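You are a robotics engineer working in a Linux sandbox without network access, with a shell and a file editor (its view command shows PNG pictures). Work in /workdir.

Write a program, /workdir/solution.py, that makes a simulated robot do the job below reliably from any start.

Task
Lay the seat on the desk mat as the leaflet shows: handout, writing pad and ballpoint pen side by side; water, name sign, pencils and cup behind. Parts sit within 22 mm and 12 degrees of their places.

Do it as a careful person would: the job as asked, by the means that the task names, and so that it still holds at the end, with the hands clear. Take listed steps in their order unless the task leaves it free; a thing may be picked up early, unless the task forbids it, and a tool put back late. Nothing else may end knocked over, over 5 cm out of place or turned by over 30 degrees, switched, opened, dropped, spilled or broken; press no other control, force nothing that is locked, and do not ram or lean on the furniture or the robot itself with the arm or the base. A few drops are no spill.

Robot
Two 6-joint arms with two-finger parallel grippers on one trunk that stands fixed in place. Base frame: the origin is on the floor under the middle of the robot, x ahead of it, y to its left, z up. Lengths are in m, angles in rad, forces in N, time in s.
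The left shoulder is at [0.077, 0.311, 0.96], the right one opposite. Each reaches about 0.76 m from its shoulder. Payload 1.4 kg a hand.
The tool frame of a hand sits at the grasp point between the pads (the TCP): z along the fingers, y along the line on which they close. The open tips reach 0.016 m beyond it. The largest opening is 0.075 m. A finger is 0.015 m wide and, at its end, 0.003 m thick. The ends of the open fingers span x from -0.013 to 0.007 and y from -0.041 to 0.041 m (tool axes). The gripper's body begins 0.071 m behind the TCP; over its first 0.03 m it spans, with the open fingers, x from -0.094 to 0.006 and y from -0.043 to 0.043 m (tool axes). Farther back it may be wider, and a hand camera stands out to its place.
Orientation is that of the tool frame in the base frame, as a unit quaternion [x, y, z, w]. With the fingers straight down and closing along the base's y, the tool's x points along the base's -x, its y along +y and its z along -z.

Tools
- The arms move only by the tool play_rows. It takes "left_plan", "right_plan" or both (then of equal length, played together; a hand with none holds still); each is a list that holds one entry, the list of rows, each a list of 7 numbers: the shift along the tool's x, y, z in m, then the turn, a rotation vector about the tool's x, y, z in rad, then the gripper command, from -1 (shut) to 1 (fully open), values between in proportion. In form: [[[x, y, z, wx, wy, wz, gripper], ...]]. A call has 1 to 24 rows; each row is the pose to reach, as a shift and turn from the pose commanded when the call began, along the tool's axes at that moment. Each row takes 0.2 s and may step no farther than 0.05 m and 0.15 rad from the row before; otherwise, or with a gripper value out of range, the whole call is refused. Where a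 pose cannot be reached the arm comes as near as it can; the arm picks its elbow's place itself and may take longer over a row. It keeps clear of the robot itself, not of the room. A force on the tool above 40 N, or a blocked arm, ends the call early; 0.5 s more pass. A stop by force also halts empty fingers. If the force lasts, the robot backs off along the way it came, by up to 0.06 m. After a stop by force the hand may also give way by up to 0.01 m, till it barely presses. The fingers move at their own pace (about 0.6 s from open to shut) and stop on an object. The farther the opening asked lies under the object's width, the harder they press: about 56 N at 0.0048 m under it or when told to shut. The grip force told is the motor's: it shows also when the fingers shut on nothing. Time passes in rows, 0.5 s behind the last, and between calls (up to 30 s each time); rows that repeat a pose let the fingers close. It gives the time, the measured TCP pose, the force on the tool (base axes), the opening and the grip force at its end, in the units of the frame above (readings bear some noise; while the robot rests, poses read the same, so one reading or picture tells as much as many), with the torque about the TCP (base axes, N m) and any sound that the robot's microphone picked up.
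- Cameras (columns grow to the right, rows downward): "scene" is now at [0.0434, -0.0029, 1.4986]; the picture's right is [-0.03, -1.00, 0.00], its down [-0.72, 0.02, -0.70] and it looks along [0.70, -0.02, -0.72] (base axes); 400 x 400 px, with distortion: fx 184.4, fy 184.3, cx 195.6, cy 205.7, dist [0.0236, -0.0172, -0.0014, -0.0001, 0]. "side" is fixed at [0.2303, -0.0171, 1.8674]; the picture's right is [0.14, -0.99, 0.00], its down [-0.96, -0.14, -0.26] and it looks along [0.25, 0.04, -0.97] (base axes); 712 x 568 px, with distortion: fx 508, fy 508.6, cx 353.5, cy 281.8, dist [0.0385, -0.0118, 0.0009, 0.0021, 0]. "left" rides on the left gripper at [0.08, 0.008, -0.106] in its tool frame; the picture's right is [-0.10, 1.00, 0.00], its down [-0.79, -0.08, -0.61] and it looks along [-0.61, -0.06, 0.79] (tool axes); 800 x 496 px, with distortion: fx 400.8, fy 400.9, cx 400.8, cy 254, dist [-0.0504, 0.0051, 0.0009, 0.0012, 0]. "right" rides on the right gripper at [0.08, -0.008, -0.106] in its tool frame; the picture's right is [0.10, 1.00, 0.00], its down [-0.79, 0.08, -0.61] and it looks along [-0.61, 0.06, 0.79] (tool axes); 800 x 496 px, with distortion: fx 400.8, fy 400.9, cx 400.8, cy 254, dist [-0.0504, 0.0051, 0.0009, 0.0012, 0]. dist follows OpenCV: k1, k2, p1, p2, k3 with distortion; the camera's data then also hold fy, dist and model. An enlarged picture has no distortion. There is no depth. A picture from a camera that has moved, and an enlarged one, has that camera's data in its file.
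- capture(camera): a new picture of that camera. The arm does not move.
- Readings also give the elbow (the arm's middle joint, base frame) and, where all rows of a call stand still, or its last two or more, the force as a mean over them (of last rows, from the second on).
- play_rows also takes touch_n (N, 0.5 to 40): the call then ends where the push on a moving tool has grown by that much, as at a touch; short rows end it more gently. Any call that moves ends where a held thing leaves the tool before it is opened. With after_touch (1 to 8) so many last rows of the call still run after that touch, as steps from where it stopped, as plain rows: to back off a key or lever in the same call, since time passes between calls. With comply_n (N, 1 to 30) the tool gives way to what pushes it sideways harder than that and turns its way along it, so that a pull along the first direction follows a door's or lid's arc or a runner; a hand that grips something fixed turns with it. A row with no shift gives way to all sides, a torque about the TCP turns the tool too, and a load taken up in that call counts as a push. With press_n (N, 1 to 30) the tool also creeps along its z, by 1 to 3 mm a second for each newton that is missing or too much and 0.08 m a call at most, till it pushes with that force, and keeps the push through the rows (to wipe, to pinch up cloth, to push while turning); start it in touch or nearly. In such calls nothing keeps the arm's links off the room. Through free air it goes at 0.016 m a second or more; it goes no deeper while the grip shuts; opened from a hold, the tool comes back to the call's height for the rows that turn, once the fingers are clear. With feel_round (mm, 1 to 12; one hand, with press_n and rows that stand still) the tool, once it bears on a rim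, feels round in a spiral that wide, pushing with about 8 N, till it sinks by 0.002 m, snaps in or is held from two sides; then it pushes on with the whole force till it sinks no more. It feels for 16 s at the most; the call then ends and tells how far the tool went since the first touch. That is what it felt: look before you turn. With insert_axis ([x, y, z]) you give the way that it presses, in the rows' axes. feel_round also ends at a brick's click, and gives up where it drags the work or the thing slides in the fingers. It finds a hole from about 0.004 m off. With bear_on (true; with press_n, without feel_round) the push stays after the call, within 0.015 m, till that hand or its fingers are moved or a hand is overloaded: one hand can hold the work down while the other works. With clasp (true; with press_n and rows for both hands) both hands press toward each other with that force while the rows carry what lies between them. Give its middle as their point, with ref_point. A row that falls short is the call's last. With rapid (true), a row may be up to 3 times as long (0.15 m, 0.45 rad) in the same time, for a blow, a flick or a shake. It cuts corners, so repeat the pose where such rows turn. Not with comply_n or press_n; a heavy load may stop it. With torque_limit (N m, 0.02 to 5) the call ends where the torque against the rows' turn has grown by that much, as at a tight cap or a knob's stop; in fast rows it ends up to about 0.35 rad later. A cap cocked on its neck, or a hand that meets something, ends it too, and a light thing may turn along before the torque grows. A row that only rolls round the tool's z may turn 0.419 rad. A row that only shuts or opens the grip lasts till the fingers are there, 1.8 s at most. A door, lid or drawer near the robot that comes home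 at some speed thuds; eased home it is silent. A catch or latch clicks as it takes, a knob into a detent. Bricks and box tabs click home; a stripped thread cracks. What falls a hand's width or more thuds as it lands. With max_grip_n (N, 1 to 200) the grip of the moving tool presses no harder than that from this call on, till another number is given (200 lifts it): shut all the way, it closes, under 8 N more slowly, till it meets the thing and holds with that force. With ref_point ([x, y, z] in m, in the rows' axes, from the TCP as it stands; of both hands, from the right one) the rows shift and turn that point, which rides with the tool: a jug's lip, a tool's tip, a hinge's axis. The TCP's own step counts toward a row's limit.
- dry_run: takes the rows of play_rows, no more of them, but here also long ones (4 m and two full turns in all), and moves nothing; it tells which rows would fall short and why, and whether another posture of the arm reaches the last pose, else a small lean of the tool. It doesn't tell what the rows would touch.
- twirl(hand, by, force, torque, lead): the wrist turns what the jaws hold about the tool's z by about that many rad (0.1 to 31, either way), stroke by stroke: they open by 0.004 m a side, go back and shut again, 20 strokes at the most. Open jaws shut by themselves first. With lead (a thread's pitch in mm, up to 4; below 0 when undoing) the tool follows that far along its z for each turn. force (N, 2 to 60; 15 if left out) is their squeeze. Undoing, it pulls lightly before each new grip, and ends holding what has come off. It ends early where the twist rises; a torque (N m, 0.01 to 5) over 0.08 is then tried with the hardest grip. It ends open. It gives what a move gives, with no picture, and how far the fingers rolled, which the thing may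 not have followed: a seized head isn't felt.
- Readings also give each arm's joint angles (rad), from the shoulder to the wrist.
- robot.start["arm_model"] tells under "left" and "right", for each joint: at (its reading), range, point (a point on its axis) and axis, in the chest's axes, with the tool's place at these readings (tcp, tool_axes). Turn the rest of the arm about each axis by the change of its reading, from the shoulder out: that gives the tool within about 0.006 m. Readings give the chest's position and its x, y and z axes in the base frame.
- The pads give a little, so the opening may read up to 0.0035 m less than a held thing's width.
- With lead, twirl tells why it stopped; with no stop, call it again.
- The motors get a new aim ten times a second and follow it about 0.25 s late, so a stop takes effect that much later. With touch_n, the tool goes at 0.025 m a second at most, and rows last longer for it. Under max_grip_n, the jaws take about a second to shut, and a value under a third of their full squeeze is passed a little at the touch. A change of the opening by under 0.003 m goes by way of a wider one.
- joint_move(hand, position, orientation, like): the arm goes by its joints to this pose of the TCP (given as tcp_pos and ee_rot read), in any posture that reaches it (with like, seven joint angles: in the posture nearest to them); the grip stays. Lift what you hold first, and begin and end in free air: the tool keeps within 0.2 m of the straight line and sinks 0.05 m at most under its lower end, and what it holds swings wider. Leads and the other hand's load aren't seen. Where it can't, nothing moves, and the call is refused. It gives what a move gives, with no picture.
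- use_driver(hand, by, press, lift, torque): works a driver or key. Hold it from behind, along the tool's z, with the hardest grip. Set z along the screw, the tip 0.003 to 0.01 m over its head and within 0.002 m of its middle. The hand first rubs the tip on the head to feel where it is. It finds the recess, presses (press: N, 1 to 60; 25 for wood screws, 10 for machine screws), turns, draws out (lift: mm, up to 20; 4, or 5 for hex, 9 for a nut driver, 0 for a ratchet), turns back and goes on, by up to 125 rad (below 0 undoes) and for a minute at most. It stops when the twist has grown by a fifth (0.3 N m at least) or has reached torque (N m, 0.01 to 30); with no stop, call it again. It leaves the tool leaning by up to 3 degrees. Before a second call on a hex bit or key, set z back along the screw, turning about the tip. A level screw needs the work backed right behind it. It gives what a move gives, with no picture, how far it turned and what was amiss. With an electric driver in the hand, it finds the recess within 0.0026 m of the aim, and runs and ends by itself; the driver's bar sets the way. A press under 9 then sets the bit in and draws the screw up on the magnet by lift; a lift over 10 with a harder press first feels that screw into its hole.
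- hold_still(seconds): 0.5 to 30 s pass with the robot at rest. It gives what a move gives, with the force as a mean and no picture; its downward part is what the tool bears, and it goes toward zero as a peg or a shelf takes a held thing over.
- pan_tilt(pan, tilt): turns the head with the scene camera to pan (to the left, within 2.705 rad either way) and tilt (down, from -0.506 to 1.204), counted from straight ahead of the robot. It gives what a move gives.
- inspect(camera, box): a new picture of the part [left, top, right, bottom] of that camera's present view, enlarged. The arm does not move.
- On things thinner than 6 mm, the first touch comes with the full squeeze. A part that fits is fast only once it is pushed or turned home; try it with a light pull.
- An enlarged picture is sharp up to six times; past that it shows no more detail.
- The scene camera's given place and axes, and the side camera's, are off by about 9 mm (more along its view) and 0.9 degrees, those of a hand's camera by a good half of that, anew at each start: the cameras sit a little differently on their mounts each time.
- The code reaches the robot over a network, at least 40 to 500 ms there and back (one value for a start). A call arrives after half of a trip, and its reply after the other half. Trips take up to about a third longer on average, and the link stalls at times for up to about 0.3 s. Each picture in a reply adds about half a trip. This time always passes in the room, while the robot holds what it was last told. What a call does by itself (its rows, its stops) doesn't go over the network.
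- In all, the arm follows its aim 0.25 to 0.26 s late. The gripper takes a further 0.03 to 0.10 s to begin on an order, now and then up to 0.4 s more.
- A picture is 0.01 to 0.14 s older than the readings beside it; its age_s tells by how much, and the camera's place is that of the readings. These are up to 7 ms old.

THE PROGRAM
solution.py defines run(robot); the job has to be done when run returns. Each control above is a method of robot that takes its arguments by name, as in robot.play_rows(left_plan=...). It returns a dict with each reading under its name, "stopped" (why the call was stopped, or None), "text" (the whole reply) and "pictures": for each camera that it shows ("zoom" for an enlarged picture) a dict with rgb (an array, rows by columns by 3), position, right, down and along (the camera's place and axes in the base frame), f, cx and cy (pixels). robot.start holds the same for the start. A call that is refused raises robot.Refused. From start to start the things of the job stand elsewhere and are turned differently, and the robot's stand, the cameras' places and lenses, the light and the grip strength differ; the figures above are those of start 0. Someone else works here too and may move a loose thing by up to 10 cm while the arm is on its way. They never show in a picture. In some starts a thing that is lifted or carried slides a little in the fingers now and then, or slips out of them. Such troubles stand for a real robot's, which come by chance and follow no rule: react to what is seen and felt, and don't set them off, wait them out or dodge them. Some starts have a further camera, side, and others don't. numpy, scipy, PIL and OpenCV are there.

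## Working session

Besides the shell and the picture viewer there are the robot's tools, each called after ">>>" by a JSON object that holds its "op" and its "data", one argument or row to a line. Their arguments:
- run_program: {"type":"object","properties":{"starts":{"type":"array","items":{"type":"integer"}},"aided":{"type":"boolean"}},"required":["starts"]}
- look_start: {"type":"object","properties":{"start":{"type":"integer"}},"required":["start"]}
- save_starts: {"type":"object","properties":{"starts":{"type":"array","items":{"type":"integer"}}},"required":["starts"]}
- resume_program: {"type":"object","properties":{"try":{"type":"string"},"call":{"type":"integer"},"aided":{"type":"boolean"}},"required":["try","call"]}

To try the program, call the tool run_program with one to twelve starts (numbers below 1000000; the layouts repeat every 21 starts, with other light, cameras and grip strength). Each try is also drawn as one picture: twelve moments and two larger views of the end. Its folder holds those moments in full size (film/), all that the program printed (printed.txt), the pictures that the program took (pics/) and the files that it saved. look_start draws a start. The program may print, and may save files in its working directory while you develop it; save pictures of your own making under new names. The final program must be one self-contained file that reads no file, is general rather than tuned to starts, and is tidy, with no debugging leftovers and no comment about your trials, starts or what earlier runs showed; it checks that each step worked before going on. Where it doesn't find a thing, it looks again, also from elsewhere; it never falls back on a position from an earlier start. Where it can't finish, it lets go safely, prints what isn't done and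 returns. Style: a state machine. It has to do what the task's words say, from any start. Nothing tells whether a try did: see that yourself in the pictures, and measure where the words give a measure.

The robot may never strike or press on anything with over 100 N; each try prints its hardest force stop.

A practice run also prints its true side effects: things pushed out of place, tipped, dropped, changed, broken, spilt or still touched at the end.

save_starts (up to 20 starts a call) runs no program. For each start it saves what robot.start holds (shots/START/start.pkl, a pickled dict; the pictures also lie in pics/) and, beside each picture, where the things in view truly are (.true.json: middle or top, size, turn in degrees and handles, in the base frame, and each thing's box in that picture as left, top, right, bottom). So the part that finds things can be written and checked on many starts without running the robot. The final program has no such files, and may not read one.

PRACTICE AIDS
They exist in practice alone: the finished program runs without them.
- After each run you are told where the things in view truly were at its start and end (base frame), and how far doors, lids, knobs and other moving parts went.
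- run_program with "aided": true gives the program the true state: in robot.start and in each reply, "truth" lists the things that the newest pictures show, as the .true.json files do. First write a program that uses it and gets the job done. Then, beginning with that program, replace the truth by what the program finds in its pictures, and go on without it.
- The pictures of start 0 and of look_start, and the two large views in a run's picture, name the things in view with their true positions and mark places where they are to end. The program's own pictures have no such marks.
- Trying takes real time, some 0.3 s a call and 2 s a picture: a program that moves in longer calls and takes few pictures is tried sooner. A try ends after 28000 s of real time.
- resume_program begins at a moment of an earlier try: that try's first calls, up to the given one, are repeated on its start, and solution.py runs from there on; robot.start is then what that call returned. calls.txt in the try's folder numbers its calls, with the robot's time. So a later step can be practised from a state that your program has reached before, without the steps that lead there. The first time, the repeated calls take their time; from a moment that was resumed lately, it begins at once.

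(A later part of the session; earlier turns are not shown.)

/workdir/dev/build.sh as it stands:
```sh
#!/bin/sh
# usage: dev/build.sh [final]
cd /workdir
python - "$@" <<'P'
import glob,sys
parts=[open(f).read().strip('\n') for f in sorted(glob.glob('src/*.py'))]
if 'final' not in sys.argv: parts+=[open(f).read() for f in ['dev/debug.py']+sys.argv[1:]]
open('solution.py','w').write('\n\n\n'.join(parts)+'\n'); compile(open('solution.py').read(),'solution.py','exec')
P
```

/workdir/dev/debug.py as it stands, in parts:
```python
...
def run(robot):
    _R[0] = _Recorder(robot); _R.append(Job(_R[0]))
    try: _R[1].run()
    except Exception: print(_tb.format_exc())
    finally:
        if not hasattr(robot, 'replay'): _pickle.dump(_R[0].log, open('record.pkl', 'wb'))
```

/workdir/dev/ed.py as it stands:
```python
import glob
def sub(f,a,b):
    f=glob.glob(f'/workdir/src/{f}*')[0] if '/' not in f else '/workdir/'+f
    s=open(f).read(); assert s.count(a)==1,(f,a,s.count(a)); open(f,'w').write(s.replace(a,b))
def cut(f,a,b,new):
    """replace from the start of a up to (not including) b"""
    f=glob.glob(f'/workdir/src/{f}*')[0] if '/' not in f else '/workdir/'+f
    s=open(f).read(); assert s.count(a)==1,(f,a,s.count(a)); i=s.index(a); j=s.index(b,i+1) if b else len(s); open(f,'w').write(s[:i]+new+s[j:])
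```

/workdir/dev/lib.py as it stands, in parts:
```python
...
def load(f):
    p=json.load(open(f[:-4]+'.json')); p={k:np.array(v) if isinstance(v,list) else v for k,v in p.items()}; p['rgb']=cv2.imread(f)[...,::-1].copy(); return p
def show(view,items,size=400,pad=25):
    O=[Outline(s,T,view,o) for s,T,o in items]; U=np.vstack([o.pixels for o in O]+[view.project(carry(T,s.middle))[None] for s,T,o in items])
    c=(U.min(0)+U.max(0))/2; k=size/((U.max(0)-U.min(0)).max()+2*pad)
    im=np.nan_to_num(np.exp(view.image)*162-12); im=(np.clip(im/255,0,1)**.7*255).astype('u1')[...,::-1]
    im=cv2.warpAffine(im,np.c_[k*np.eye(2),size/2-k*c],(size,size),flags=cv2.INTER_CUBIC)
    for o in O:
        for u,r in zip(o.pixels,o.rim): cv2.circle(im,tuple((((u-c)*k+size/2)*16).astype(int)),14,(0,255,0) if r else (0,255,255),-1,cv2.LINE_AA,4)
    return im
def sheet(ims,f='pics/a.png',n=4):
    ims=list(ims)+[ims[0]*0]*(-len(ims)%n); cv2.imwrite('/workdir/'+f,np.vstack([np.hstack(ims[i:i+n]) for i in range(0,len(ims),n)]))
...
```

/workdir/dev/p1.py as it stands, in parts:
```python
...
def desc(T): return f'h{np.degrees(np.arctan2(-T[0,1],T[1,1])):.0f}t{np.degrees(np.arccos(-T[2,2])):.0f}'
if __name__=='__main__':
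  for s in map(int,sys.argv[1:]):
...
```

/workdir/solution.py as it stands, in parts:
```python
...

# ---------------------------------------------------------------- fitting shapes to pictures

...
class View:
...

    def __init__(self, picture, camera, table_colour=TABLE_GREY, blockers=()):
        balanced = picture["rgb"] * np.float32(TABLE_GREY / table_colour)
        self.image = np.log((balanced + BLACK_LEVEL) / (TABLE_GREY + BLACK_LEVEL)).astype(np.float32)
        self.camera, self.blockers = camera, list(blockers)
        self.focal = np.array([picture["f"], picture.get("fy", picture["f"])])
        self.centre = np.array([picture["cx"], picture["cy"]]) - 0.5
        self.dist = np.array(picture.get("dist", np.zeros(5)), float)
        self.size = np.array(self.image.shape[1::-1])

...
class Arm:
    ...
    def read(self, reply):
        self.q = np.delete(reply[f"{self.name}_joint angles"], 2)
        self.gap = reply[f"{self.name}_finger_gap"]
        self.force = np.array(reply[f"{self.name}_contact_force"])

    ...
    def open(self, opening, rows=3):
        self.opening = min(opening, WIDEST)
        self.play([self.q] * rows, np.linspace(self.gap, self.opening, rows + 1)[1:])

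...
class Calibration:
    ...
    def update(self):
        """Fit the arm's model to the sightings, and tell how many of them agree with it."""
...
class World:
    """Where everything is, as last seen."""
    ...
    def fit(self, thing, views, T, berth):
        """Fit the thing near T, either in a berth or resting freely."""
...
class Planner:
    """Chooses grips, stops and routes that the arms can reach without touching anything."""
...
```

```bash
cd /workdir
head -c 5000 runs/008_start4/printed.txt | head -48; echo; head -105 runs/008_start15/printed.txt; du -sh runs/008*; ls runs/008_start15/pics | wc -l; ls runs/008_start15/pics | tail -3; df -h /workdir | tail -1
```

```text
#1 t0 set_up 
#24 t9 calibrate 
   #28 sight_fingertips None 1.00/0.95/1.00 [-6.4 -7.7  2.2  0.1  0.2 -0.2]
   agree 9 of 9 [  4.9  19.   24.3 -11.9  17.4 -27.7]
   #58 sight_fingertips None 1.00/0.94/1.00 [-1.4  5.8  2.2 -0.1  0.1 -0. ]
   agree 8 of 8 [  2.9  16.5   6.6  33.6  21.3 -40.1]
#96 t141 pick handout right h-3t3>h-0t65 PLACE [ -65. -255.   82.]>[-40. 119.  34.]
   #99 sight HANDOUT 0.98/0.92/0.47 [-1.8  1.  -0.   0.  -0.2 -0.4]
#105 t163 carry 
   #109 carry HANDOUT 1.00/0.87/0.94 [-2.  -0.2 -1.2  0.4 -0.1  0.1]
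#109 t169 lay 
#128 t188 pick pad right h-3t10>h-0t65 PLACE [ -68. -304.   82.]>[-40. -55.  34.]
   #131 sight PAD 0.85/0.93/0.48 [-1.7  1.9 -0.   0.  -0.2 -0.1]
#136 t209 carry 
   #140 carry PAD 0.84/0.93/0.97 [-0.8 -0.2 -0.5  0.3 -0.5  0.3]
#140 t216 lay 
#159 t234 pick pen left h1t0>h-0t0 ASIDE [ 17. 342.  20.]>[-98.  60.  13.]
   #163 sight PEN 0.94/0.88/0.92 [ 2.7 -1.1 -1.6 -0.1 -0.2  0.2]
#168 t259 carry 
   #171 carry PEN 0.93/0.75/0.50 [ 1.5 -0.1 -4.1  0.   0.8  0.3]
#171 t263 set_down 
#188 t276 pick pen right h0t0>h-0t0 PLACE [-96.  57.  13.]>[-111. -175.    9.]
   #191 sight PEN 0.93/0.87/1.00 [-0.2  0.3 -0.1 -0.1 -0.2  0.2]
#196 t298 carry 
   #199 carry PEN 0.89/0.71/0.60 [ 1.4 -0.1 -1.6  0.   1.  -0.1]
#199 t302 set_down 
#216 t312 pick cup holder right h53t25>h-135t25 ASIDE [148.  54.   3.]>[ -20. -600.    0.]
   #219 sight HOLDER 0.56/0.82/1.00 [ 0.4  1.7 -1.7 -0.   0.   0.1]
#230 t346 carry 
   #234 carry HOLDER 0.97/0.76/0.88 [ 3.9 -0.2 -0.3  0.1  0.1  0. ]
#234 t357 set_down 
#251 t367 pick sign foot left h-11t6>h87t5 PLACE [ 52. 401.   0.]>[117.  55.   3.]
   #254 sight FOOT 0.97/0.95/0.69 [ 4.1 -2.9 -1.4 -0.  -0.4  0.2]
#260 t391 carry 
   #263 carry FOOT 1.00/0.94/0.64 [ 3.5 -0.4 -2.6  0.2 -2.3 -0.4]
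#263 t397 set_down 
#280 t410 pick name plate right h-3t30>h87t30 PLACE [ -69. -348.    8.]>[120.  52.  11.]
   #283 sight PLATE 0.75/0.65/0.44 [-2.3 -1.9 -0.1 -0.  -0.1  0.1]
#288 t432 carry 
   #293 carry PLATE 0.90/0.88/0.88 [ 9.6 -0.1  5.2  0.4 -2.1 -0.2]
#293 t440 insert 
   #297 sight FOOT 0.93/0.88/0.26 [ 0.1 -1.7 -0.1 -0.   0.2 -0.1]
   #297 sight FOOT 1.00/0.77/0.63 [-0.  -0.4  0.3  0.1  0.   0.1]
   #297 insert PLATE 0.98/0.87/0.89 [ 1.6 -1.2 -0.9 -0.1 -0.1  0.1]
   #301 sight FOOT 0.90/0.88/0.38 [-0.4  3.1  0.5 -0.1  0.  -0.1]
   #301 sight FOOT 1.00/0.77/0.63 [-0.  -0.4  0.3  0.1  0.   0.1]
   #301 insert PLATE 1.00/0.88/0.89 [-0.1 -0.1 -0.9  0.5  0.2 -0.1]
#317 t460 pick bottle right h-0t41>h45t40 PLACE [ 103. -255.    0.]>[120. 177.   3.]

#1 t0 set_up 
#22 t9 calibrate 
   #27 sight_fingertips None 0.99/0.95/1.00 [ 4.7 -1.3  3.6  0.2 -0.   0. ]
   agree 9 of 9 [-13.9  11.8   1.9  21.3  33.4  24.7]
   #56 sight_fingertips None 0.99/0.93/1.00 [ -4.9   1.3 -14.   -0.    0.   -0.3]
   agree 9 of 9 [ 14.4  11.   -7.7 -39.7   4.5  30.1]
#94 t150 choose unseen:name plate
#94 t150 pick sign foot right h59t10>h-30t10 ASIDE [-108.  154.    3.]>[  10. -570.    0.]
   #97 sight FOOT 0.87/0.94/0.90 [-0.6  0.8  0.2 -0.2  0.1  0.1]
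#105 t178 carry 
   #109 carry FOOT 0.87/0.52/0.93 [ 0.4 -0.   0.3 -0.2 -0.2  0.1]
#109 t188 set_down 
#126 t198 choose unseen:name plate
#126 t198 pick handout right h5t20>h-0t67 PLACE [ -64. -285.   82.]>[-40. 119.  34.]
   #129 sight HANDOUT 0.82/0.91/0.47 [-2.   0.4 -0.1  0.   0.  -0. ]
#134 t223 carry 
   #138 carry HANDOUT 1.00/0.88/0.95 [ 3.  -0.1 -2.8  0.5  0.4  0.2]
#138 t230 lay 
#157 t251 choose unseen:name plate
#157 t251 pick bottle right h15t30>h-60t30 ASIDE [  39. -132.    3.]>[-140. -570.    0.]
   #160 sight BOTTLE 0.81/0.91/0.64 [-3.4 -0.6 -0.2  0.1 -0.1 -0.1]
#165 t276 carry 
   #168 carry BOTTLE 0.86/0.90/0.76 [-0.1 -0.1 -0.  -0.1  2.9  0.1]
#168 t282 set_down 
#185 t292 choose unseen:name plate
#185 t292 pick pencil block right h8t5>h-30t5 ASIDE [-157. -135.    3.]>[-81.  90.   7.]
   #188 sight BLOCK 1.00/0.88/1.00 [ 0.2 -4.   1.2  0.3  0.  -0.2]
#193 t317 carry 
   #196 carry BLOCK 1.00/0.83/0.81 [-0.1 -0.2 -1.3  0.1  0.  -0.3]
#196 t321 set_down 
#213 t334 choose unseen:name plate
#213 t334 pick pad right h5t10>h-0t65 PLACE [ -61. -331.   82.]>[-40. -55.  34.]
   #216 sight PAD 0.74/0.93/0.85 [-2.3  3.2 -0.3  0.   0.1 -0. ]
#222 t358 carry 
   #226 carry PAD 0.84/0.93/0.97 [ 2.9 -0.2  3.2  0.2  0.8  0.9]
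#226 t364 lay 
#245 t383 pick pen left h-1t40>h-0t40 PLACE [ 35. 372.  20.]>[-111. -170.    9.]
   #249 sight PEN 0.96/0.78/0.95 [ 5.6  3.1 -1.  -0.  -0.1  0. ]
#254 t412 carry 
   #257 carry PEN 0.93/0.87/0.66 [-1.8  0.   0.5  0.2  0.3  0.2]
#257 t419 set_down 
#275 t434 pick sign foot right h-30t40>h87t40 PLACE [  15. -563.   -0.]>[117.  55.   3.]
   #278 sight FOOT 0.80/0.17/0.88 [-7.7 -0.  -0.1  0.1 -0.2 -0.4]
#284 t459 carry 
   #288 carry FOOT 0.89/0.79/0.93 [ 0.4 -0.1 -0.3 -0.2 -0.4  0. ]
#288 t468 set_down 
#305 t483 pick name plate right h5t40>h87t40 PLACE [ -57. -371.    8.]>[117.  56.  11.]
   #308 sight PLATE 0.83/0.57/0.43 [-3.8 -2.8  0.  -0.   0.1 -0. ]
#313 t508 carry 
   #317 carry PLATE 0.99/0.88/0.86 [-0.8  0.1  0.2 -0.1  0.7 -0.1]
#317 t514 insert 
   #321 sight FOOT 0.65/0.83/0.36 [-1.6  0.7 -0.  -0.  -0.4  0.1]
   #321 sight FOOT 1.00/0.85/0.64 [-0.5 -0.7  0.3  0.1 -0.   0. ]
   #321 insert PLATE 0.95/0.88/0.86 [-0.4  0.2 -0.4 -0.5  0.1  0.3]
#337 t531 pick bottle right h-60t50>h45t50 PLACE [-130. -567.   -0.]>[120. 177.   3.]
   #340 sight BOTTLE 0.73/0.90/0.37 [-7.6  3.4  1.   0.2  0.  -0.2]
#346 t556 carry 
   #350 carry BOTTLE 0.85/0.87/0.60 [ 1.3 -0.3 -0.8  0.3 -0.9 -0.3]
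#350 t567 set_down 
#368 t582 pick pencil block right h-30t10>h-90t10 PLACE [-80.  89.   7.]>[120. -70.   3.]
   #371 sight BLOCK 1.00/0.90/0.92 [-0.1 -1.6  0.4 -0.3 -0.1  0. ]
#377 t608 carry 
   #380 carry BLOCK 1.00/0.84/0.82 [-0.1 -0.2 -0.2 -0.1  0.8  0.1]
#380 t615 set_down 
#397 t627 pick first pencil right h-100t55>h15t55 PLACE [-108. -438.    8.]>[122. -82.   7.]
   #400 sight PENCIL 0.81/0.89/0.74 [-4.3 -0.2  0.2 -0.  -0.   0.3]
#405 t650 carry 
   #408 carry PENCIL 0.99/0.64/0.53 [ 0.5  0.3  6.   0.  -9.6 -0. ]
#408 t657 insert 
   #416 sight BLOCK 0.98/0.83/0.27 [-3.6  0.3  0.1 -0.   0.  -0.1]
   #416 sight BLOCK 0.78/0.83/0.95 [-0.3 -0.1  0.2  0.1 -0.  -0. ]
   #416 sight BLOCK 0.98/0.85/0.65 [ 0.6  1.4 -0.2  0.1  0.2 -0.4]
   #416 insert PENCIL 0.61/0.62/0.65 [ 5.1  5.7 -1.5  0.5  0.5 -0.1]
   #422 sight BLOCK 1.00/0.86/0.16 [-4.2  0.4 -0.  -0.   0.  -0. ]
   #422 sight BLOCK 0.79/0.84/0.95 [-0.4 -0.1  0.2  0.1  0.  -0.1]
   #422 sight BLOCK 0.98/0.84/0.65 [ 0.1  1.4 -0.2  0.1  0.1 -0.4]
   #422 insert PENCIL 0.67/0.65/0.62 [ 2.9  5.8  0.7  1.2 -0.1 -0. ]
   #428 sight BLOCK 1.00/0.90/0.08 [-4.5 -0.7 -0.   0.   0.  -0. ]
   #428 sight BLOCK 0.81/0.86/0.95 [-0.4 -0.1  0.2  0.1  0.  -0.1]
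   #428 sight BLOCK 0.98/0.82/0.65 [ 0.4  1.6 -0.2  0.1  0.1 -0.4]
   #428 insert PENCIL 0.68/0.75/0.36 [1.7 0.7 5.9 0.6 0.3 0. ]
   #434 sight BLOCK 0.90/0.80/0.18 [-4.9 -0.1 -0.  -0.   0.  -0. ]
   #434 sight BLOCK 0.79/0.85/0.95 [-0.4 -0.1  0.3  0.1  0.  -0.1]
   #434 sight BLOCK 0.98/0.83/0.67 [ 0.3  0.7 -0.3  0.1  0.1 -0.4]
   #434 insert PENCIL 0.75/0.84/0.60 [-2.1  0.5 -1.   0.8 -0.5 -0. ]
   #440 sight BLOCK 0.97/0.78/0.22 [-2.7  0.1 -0.   0.   0.  -0.1]
   #440 sight BLOCK 0.79/0.84/0.95 [-0.3 -0.1  0.2  0.1  0.  -0.1]
   #440 sight BLOCK 1.00/0.82/0.67 [ 0.2  0.7 -0.4  0.   0.1 -0.5]
   #440 insert PENCIL 0.72/0.72/0.65 [-0.7  1.  -2.2  1.3 -1.3 -0.2]
#458 t714 pick second pencil right h20t55>h0t55 PLACE [-143. -440.    8.]>[122. -54.   7.]
   #461 sight PENCIL 0.91/0.89/0.77 [-1.1  1.3  0.2  0.1  0.1 -1. ]
#467 t740 carry 
   #471 carry PENCIL 0.98/0.69/0.50 [-4.8  0.1  1.8  0.  -3.5 -0.1]
#471 t749 insert 
   #478 sight BLOCK 0.89/0.75/0.14 [-3.7  0.7 -0.   0.   0.  -0. ]
   #478 sight BLOCK 0.89/0.73/0.20 [-0.3 -0.2  0.1  0.  -0.  -0. ]
   #478 sight BLOCK 0.92/0.67/0.79 [ 0.1 -0.2  0.3 -0.1 -0.2  0.3]
   #478 insert PENCIL 0.79/0.75/0.45 [-0.6 -2.5 -0.9  0.3 -0.7  0. ]
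   #484 sight BLOCK 0.96/0.81/0.12 [-3.6  1.2  0.1 -0.  -0.  -0. ]
   #484 sight BLOCK 0.87/0.74/0.27 [-0.4 -0.1  0.1  0.  -0.  -0. ]
   #484 sight BLOCK 0.95/0.65/0.80 [ 0.7  0.3  0.2  0.  -0.1 -0.1]
   #484 insert PENCIL 0.71/0.74/0.42 [-1.5 -3.3 -2.   0.1 -0.3 -0. ]
   #490 sight BLOCK 0.00/0.00/0.00 [ 0.  0. -0. -0.  0.  0.]
   #490 sight BLOCK 0.90/0.75/0.33 [-0.4 -0.1  0.2  0.   0.  -0. ]
   #490 sight BLOCK 0.98/0.63/0.80 [ 0.8  0.5 -0.   0.   0.1 -0.1]
108M	runs/008_start15
55M	runs/008_start4
930
951_zoom.png
952_zoom.json
952_zoom.png
/dev/vda        252G  2.0G   80G   3% /
```

View /workdir/runs/008_start15/film.png

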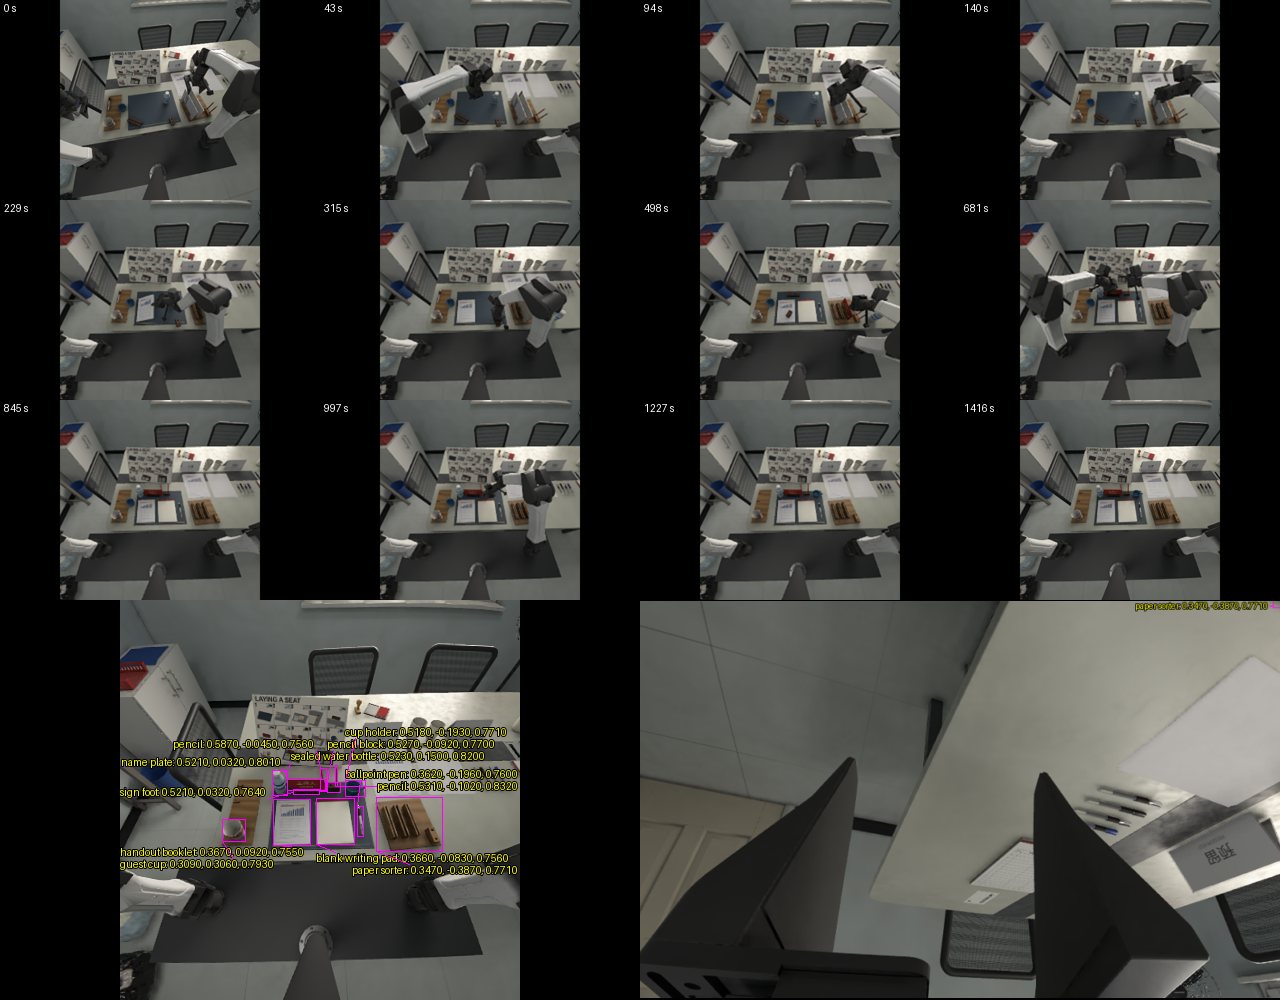

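```bash
cd /workdir && cat > dev/rp.py <<'E'
"""replay a run with ITS OWN solution.py; dumps every logged fit + surveys to /tmp/fits/<run>/ for offline study"""
import glob,json,pickle,sys,os,io,contextlib,cv2,numpy as np
def pics(d):
    fs=sorted(glob.glob(d+'/pics/*.png'),key=lambda f:int(os.path.basename(f).split('_')[0]))
    return [f for f in fs if not os.path.basename(f).startswith('000')]
class Replay:
    replay=True
    class Refused(Exception): pass
    def __init__(s,d):
        s.log=pickle.load(open(d+'/record.pkl','rb')); s.i=1; s.files=iter(pics(d)); s.start=s.log[0][2]
        for k,p in s.start['pictures'].items(): p['rgb']=cv2.imread(f'{d}/pics/000_{k}.png')[...,::-1].copy()
    def __getattr__(s,name):
        def call(**kw):
            n,k,r=s.log[s.i]; assert n==name,('diverged',s.i,n,name); s.i+=1
            if isinstance(r,str): raise s.Refused(r)
            return dict(r,pictures={c:dict(p,rgb=cv2.imread(next(s.files))[...,::-1].copy()) for c,p in r['pictures'].items()})
        return call
if __name__=='__main__':
  for run in sys.argv[1:]:
    d='/workdir/runs/'+run; out='/tmp/fits/'+run; os.system(f'rm -rf {out}; mkdir -p {out}')
    G={'__name__':'__main__'}; exec(compile(open(d+'/solution.py').read(),'solution.py','exec'),G); R=Replay(d); cnt=[0]
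    def pv(v): return dict(vars(v),image=v.image.astype(np.float16),blockers=[vars(b) for b in v.blockers])
    def state():
        J=G['_R'][1]
        return dict(things={t.name:(t.pose,None if not t.berth else (t.seats+t.stock).index(t.berth)) for t in J.world.things},stand=J.eyes.stand,bare=J.world.bare_spots,
                    arms=[{k:v for k,v in vars(a).items() if k not in('robot',)} for a in J.arms])
    def dump(kind,**k): cnt[0]+=1; pickle.dump(dict(k,**state()),open(f'{out}/{R.i:04d}_{cnt[0]:03d}_{kind}.pkl','wb'))
    G['_HOOK'][0]=lambda who,shape,T,views,others,frame,search,sigma,fit: dump(f'{who}_{G["_SHAPES"].get(id(shape))}',shape=G['_SHAPES'].get(id(shape)),T=T,views=[pv(v) for v in views],others=[vars(o) for o in others],frame=frame,search=search,sigma=sigma,pose=fit.pose)
    sv=G['World'].survey
    def survey(self,view,*a): dump('survey',views=[pv(view)]); return sv(self,view,*a)
    G['World'].survey=survey
    buf=io.StringIO()
    with contextlib.redirect_stdout(buf): G['run'](R)
    print(run,R.i,'of',len(R.log),'same' if buf.getvalue().strip()==open(d+'/printed.txt').read().strip() else buf.getvalue()[-200:])
E
cat >> dev/lib.py <<'E'
def _obj(c,d): o=c.__new__(c); o.__dict__.update(d); return o
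class Rec: pass
def fits(run,pat='*'):
    for f in sorted(glob.glob(f'/tmp/fits/{run}/{pat}.pkl')):
        r=_obj(Rec,pickle.load(open(f,'rb'))); r.name=os.path.basename(f)[:-4]; r.run=f.split('/')[-2]
        r.views=[_obj(View,dict(v,image=v['image'].astype(np.float32),blockers=[_obj(Solid,b) for b in v['blockers']])) for v in r.views]
        if hasattr(r,'others'): r.others=[_obj(Solid,o) for o in r.others]; r.shape=globals().get(r.shape)
        yield r
def world_of(r):
    W=World(); W.bare_spots=r.bare
    for t in W.things: t.pose,b=r.things[t.name]; t.berth=None if b is None else (t.seats+t.stock)[b]
    arms=[_obj(Arm,a) for a in r.arms]
    return W,arms,Planner(W,arms,r.stand)
def label(im,t): cv2.putText(im,t,(3,14),0,.45,(255,0,255),1,cv2.LINE_AA); return im
def whole(view,w=800):
    im=np.nan_to_num(np.exp(view.image)*162-12); im=(np.clip(im/255,0,1)**.7*255).astype('u1')[...,::-1]; return cv2.resize(im,(w,w*im.shape[0]//im.shape[1]))
E
time (python dev/rp.py 008_start15 & python dev/rp.py 008_start4; wait); cat > dev/s1.py <<'E'
from lib import *
ims=[]; size=int(os.environ.get('S',300))
for pat in sys.argv[2:]:
  for r in fits(sys.argv[1],pat):
    for v in r.views: ims.append(label(show(v,[(r.shape,r.pose,r.others)],size),r.name))
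sheet(ims,n=min(len(ims),1500//size))
E
python dev/s1.py 008_start15 '0408*' '0416*insert*' '0478*insert*' '0717*' '0748*' '0686*'; sed -n 105,135p runs/008_start15/printed.txt | grep -v BLOCK
```

```text
   #490 insert PENCIL 0.76/0.74/0.41 [-2.2 -3.4 -2.2  0.4 -1.2 -0. ]
   #496 insert PENCIL 0.81/0.85/0.45 [-3.1 -1.  -0.1 -0.   0.2  0. ]
   #502 insert PENCIL 0.72/0.81/0.48 [-2.3  0.4  0.8  0.2 -0.7 -0. ]
#519 t803 pick second pencil right h91t45>h15t45 ASIDE [  54. -113.   13.]>[-181. -559.    4.]
   #522 sight PENCIL 0.50/0.79/0.83 [-2.6  1.9 -0.   0.  -0.1  0. ]
PICK: the fingers missed the second pencil
#529 t837 recover 
#544 t845 pick second pencil right h91t15>h-135t15 ASIDE [  54. -113.   13.]>[ -88. -518.    4.]
   #547 sight PENCIL 0.57/0.88/0.83 [-2.1  1.6  0.   0.  -0.   0. ]
PICK: the fingers missed the second pencil
#554 t883 recover 
#569 t891 pick second pencil right h91t45>h15t45 ASIDE [  54. -113.   13.]>[-211. -559.    4.]
   #572 sight PENCIL 0.53/0.79/0.87 [-2.5  0.7  0.1 -0.  -0.2  0. ]
PICK: the fingers missed the second pencil
#580 t925 recover 
#595 t934 pick second pencil right h91t45>h-0t45 ASIDE [  54. -113.   13.]>[-213. -570.    4.]
   #598 sight PENCIL 0.54/0.77/0.89 [-2.5 -1.8 -0.   0.  -0.2  0. ]
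PICK: the fingers missed the second pencil
#606 t968 recover 
#621 t976 pick second pencil right h91t45>h45t45 ASIDE [  54. -113.   13.]>[-133.   68.   11.]
   #624 sight PENCIL 0.53/0.78/0.85 [-2.4 -0.9 -0.   0.  -0.1  0. ]
PICK: the fingers missed the second pencil
#630 t1010 recover 
#645 t1019 pick second pencil right h91t15>h15t15 ASIDE [  54. -112.   13.]>[-211. -589.    4.]Traceback (most recent call last):
  File "/workdir/dev/rp.py", line 21, in <module>
    G={'__name__':'__main__'}; exec(compile(open(d+'/solution.py').read(),'solution.py','exec'),G); R=Replay(d); cnt=[0]
                                                                                                      ~~~~~~^^^
  File "/workdir/dev/rp.py", line 10, in __init__
    s.log=pickle.load(open(d+'/record.pkl','rb')); s.i=1; s.files=iter(pics(d)); s.start=s.log[0][2]
                      ~~~~^^^^^^^^^^^^^^^^^^^^^^
FileNotFoundError: [Errno 2] No such file or directory: '/workdir/runs/008_start15/record.pkl'
Traceback (most recent call last):
  File "/workdir/dev/rp.py", line 21, in <module>
    G={'__name__':'__main__'}; exec(compile(open(d+'/solution.py').read(),'solution.py','exec'),G); R=Replay(d); cnt=[0]
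                                                                                                      ~~~~~~^^^
  File "/workdir/dev/rp.py", line 10, in __init__
    s.log=pickle.load(open(d+'/record.pkl','rb')); s.i=1; s.files=iter(pics(d)); s.start=s.log[0][2]
                      ~~~~^^^^^^^^^^^^^^^^^^^^^^
FileNotFoundError: [Errno 2] No such file or directory: '/workdir/runs/008_start4/record.pkl'

real	0m1.386s
user	0m2.221s
sys	0m0.189s
Traceback (most recent call last):
  File "/workdir/dev/s1.py", line 6, in <module>
    sheet(ims,n=min(len(ims),1500//size))
    ~~~~~^^^^^^^^^^^^^^^^^^^^^^^^^^^^^^^^
  File "/workdir/dev/lib.py", line 15, in sheet
    ims=list(ims)+[ims[0]*0]*(-len(ims)%n); cv2.imwrite('/workdir/'+f,np.vstack([np.hstack(ims[i:i+n]) for i in range(0,len(ims),n)]))
                   ~~~^^^
IndexError: list index out of range
```

View /workdir/pics/a.png

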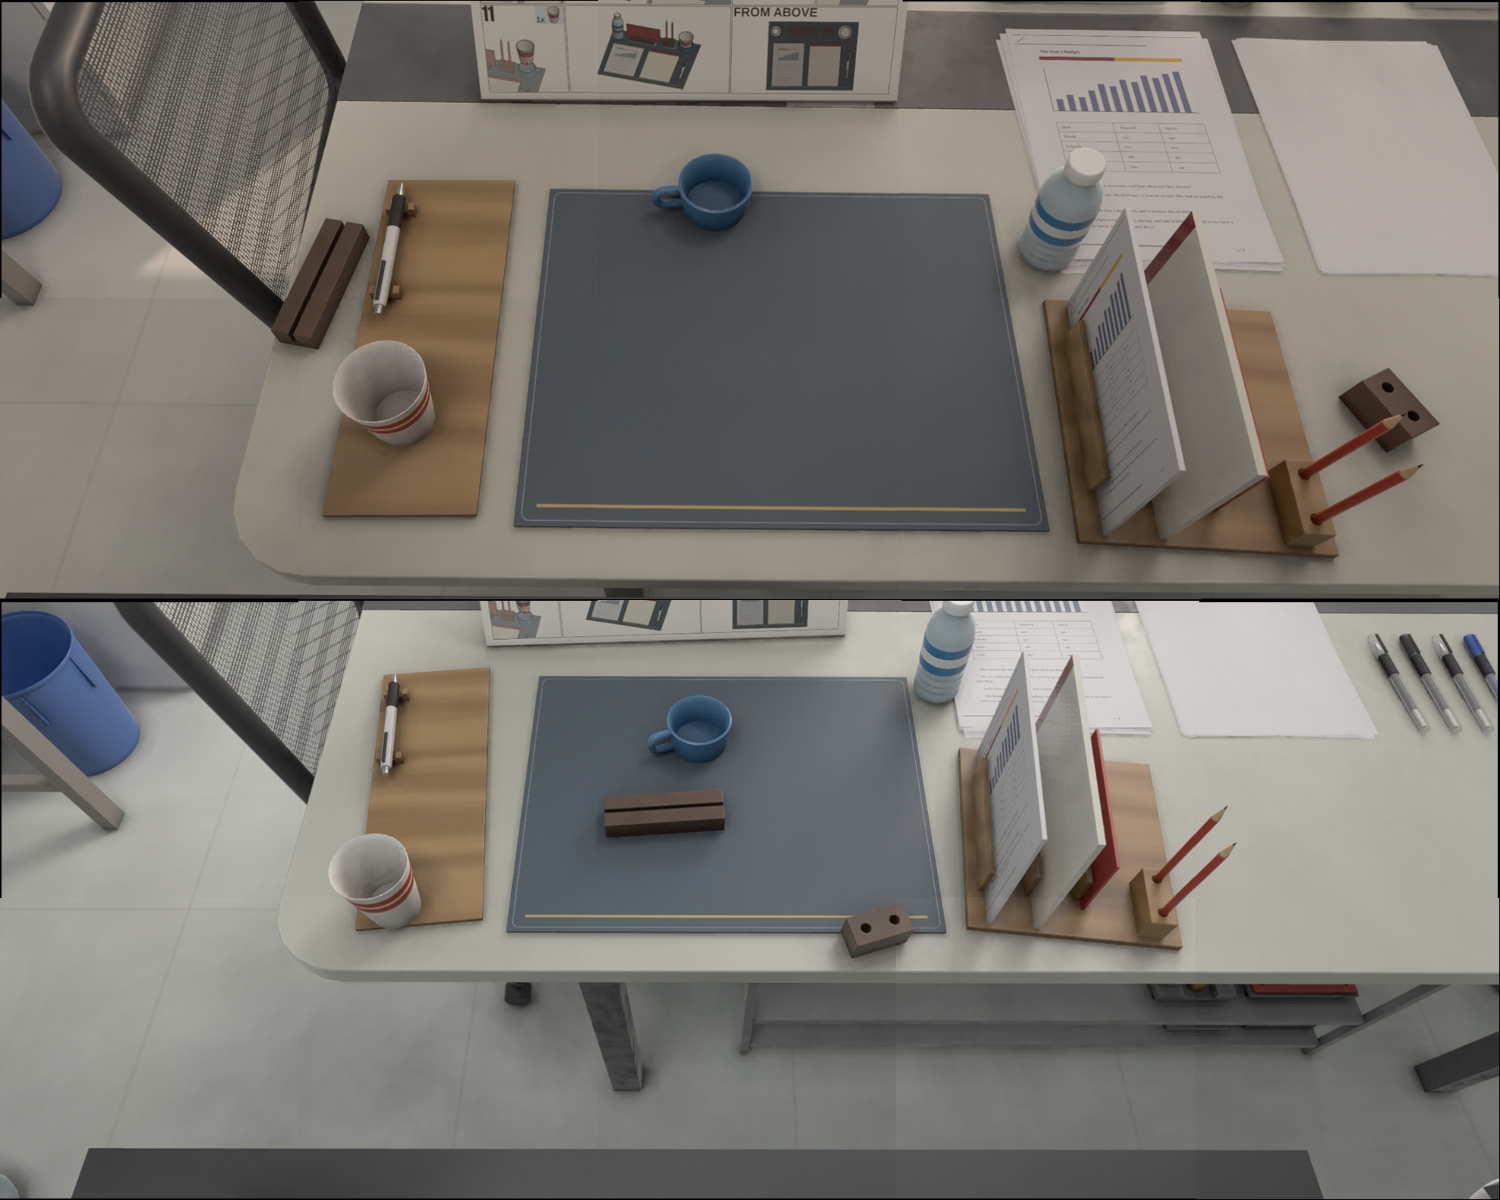

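```bash
cd /workdir && rm pics/a.png; sed -i "s/if not hasattr(robot, 'replay')/if type(robot).__name__ != 'Replay'/" dev/debug.py && cat > dev/raw.py <<'E'
"""raw pictures by call number: raw.py run n1 n2 ..."""
import sys,glob,os,cv2,numpy as np
d='/workdir/runs/'+sys.argv[1]
fs=[f for f in sorted(glob.glob(d+'/pics/*.png'),key=lambda f:int(os.path.basename(f).split('_')[0])) if not os.path.basename(f).startswith('000')]
calls=[int(l.split()[0]) for l in open(d+'/calls.txt') if l.split()[-1] in('capture','inspect')]
W=int(os.environ.get('W',500)); H=W*5//8; ims=[]
for n in map(int,sys.argv[2:]):
    k=max(i for i,c in enumerate(calls) if c<=n); im=cv2.imread(fs[k]); s=min(W/im.shape[1],H/im.shape[0]); im=cv2.resize(im,None,fx=s,fy=s,interpolation=cv2.INTER_AREA)[:H,:W]
    o=np.zeros((H,W,3),'u1'); o[:im.shape[0],:im.shape[1]]=((im/255)**.75*255).astype('u1'); cv2.putText(o,f'{calls[k]} {os.path.basename(fs[k])}',(3,14),0,.5,(255,0,255),1); ims.append(o)
n=min(1500//W,len(ims)); ims+=[ims[0]*0]*(-len(ims)%n); cv2.imwrite('/workdir/pics/a.png',np.vstack([np.hstack(ims[i:i+n]) for i in range(0,len(ims),n)]))
E
python dev/raw.py 008_start15 407 412 413 415 475 477 685 716 747
```

```text
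(no output)
```

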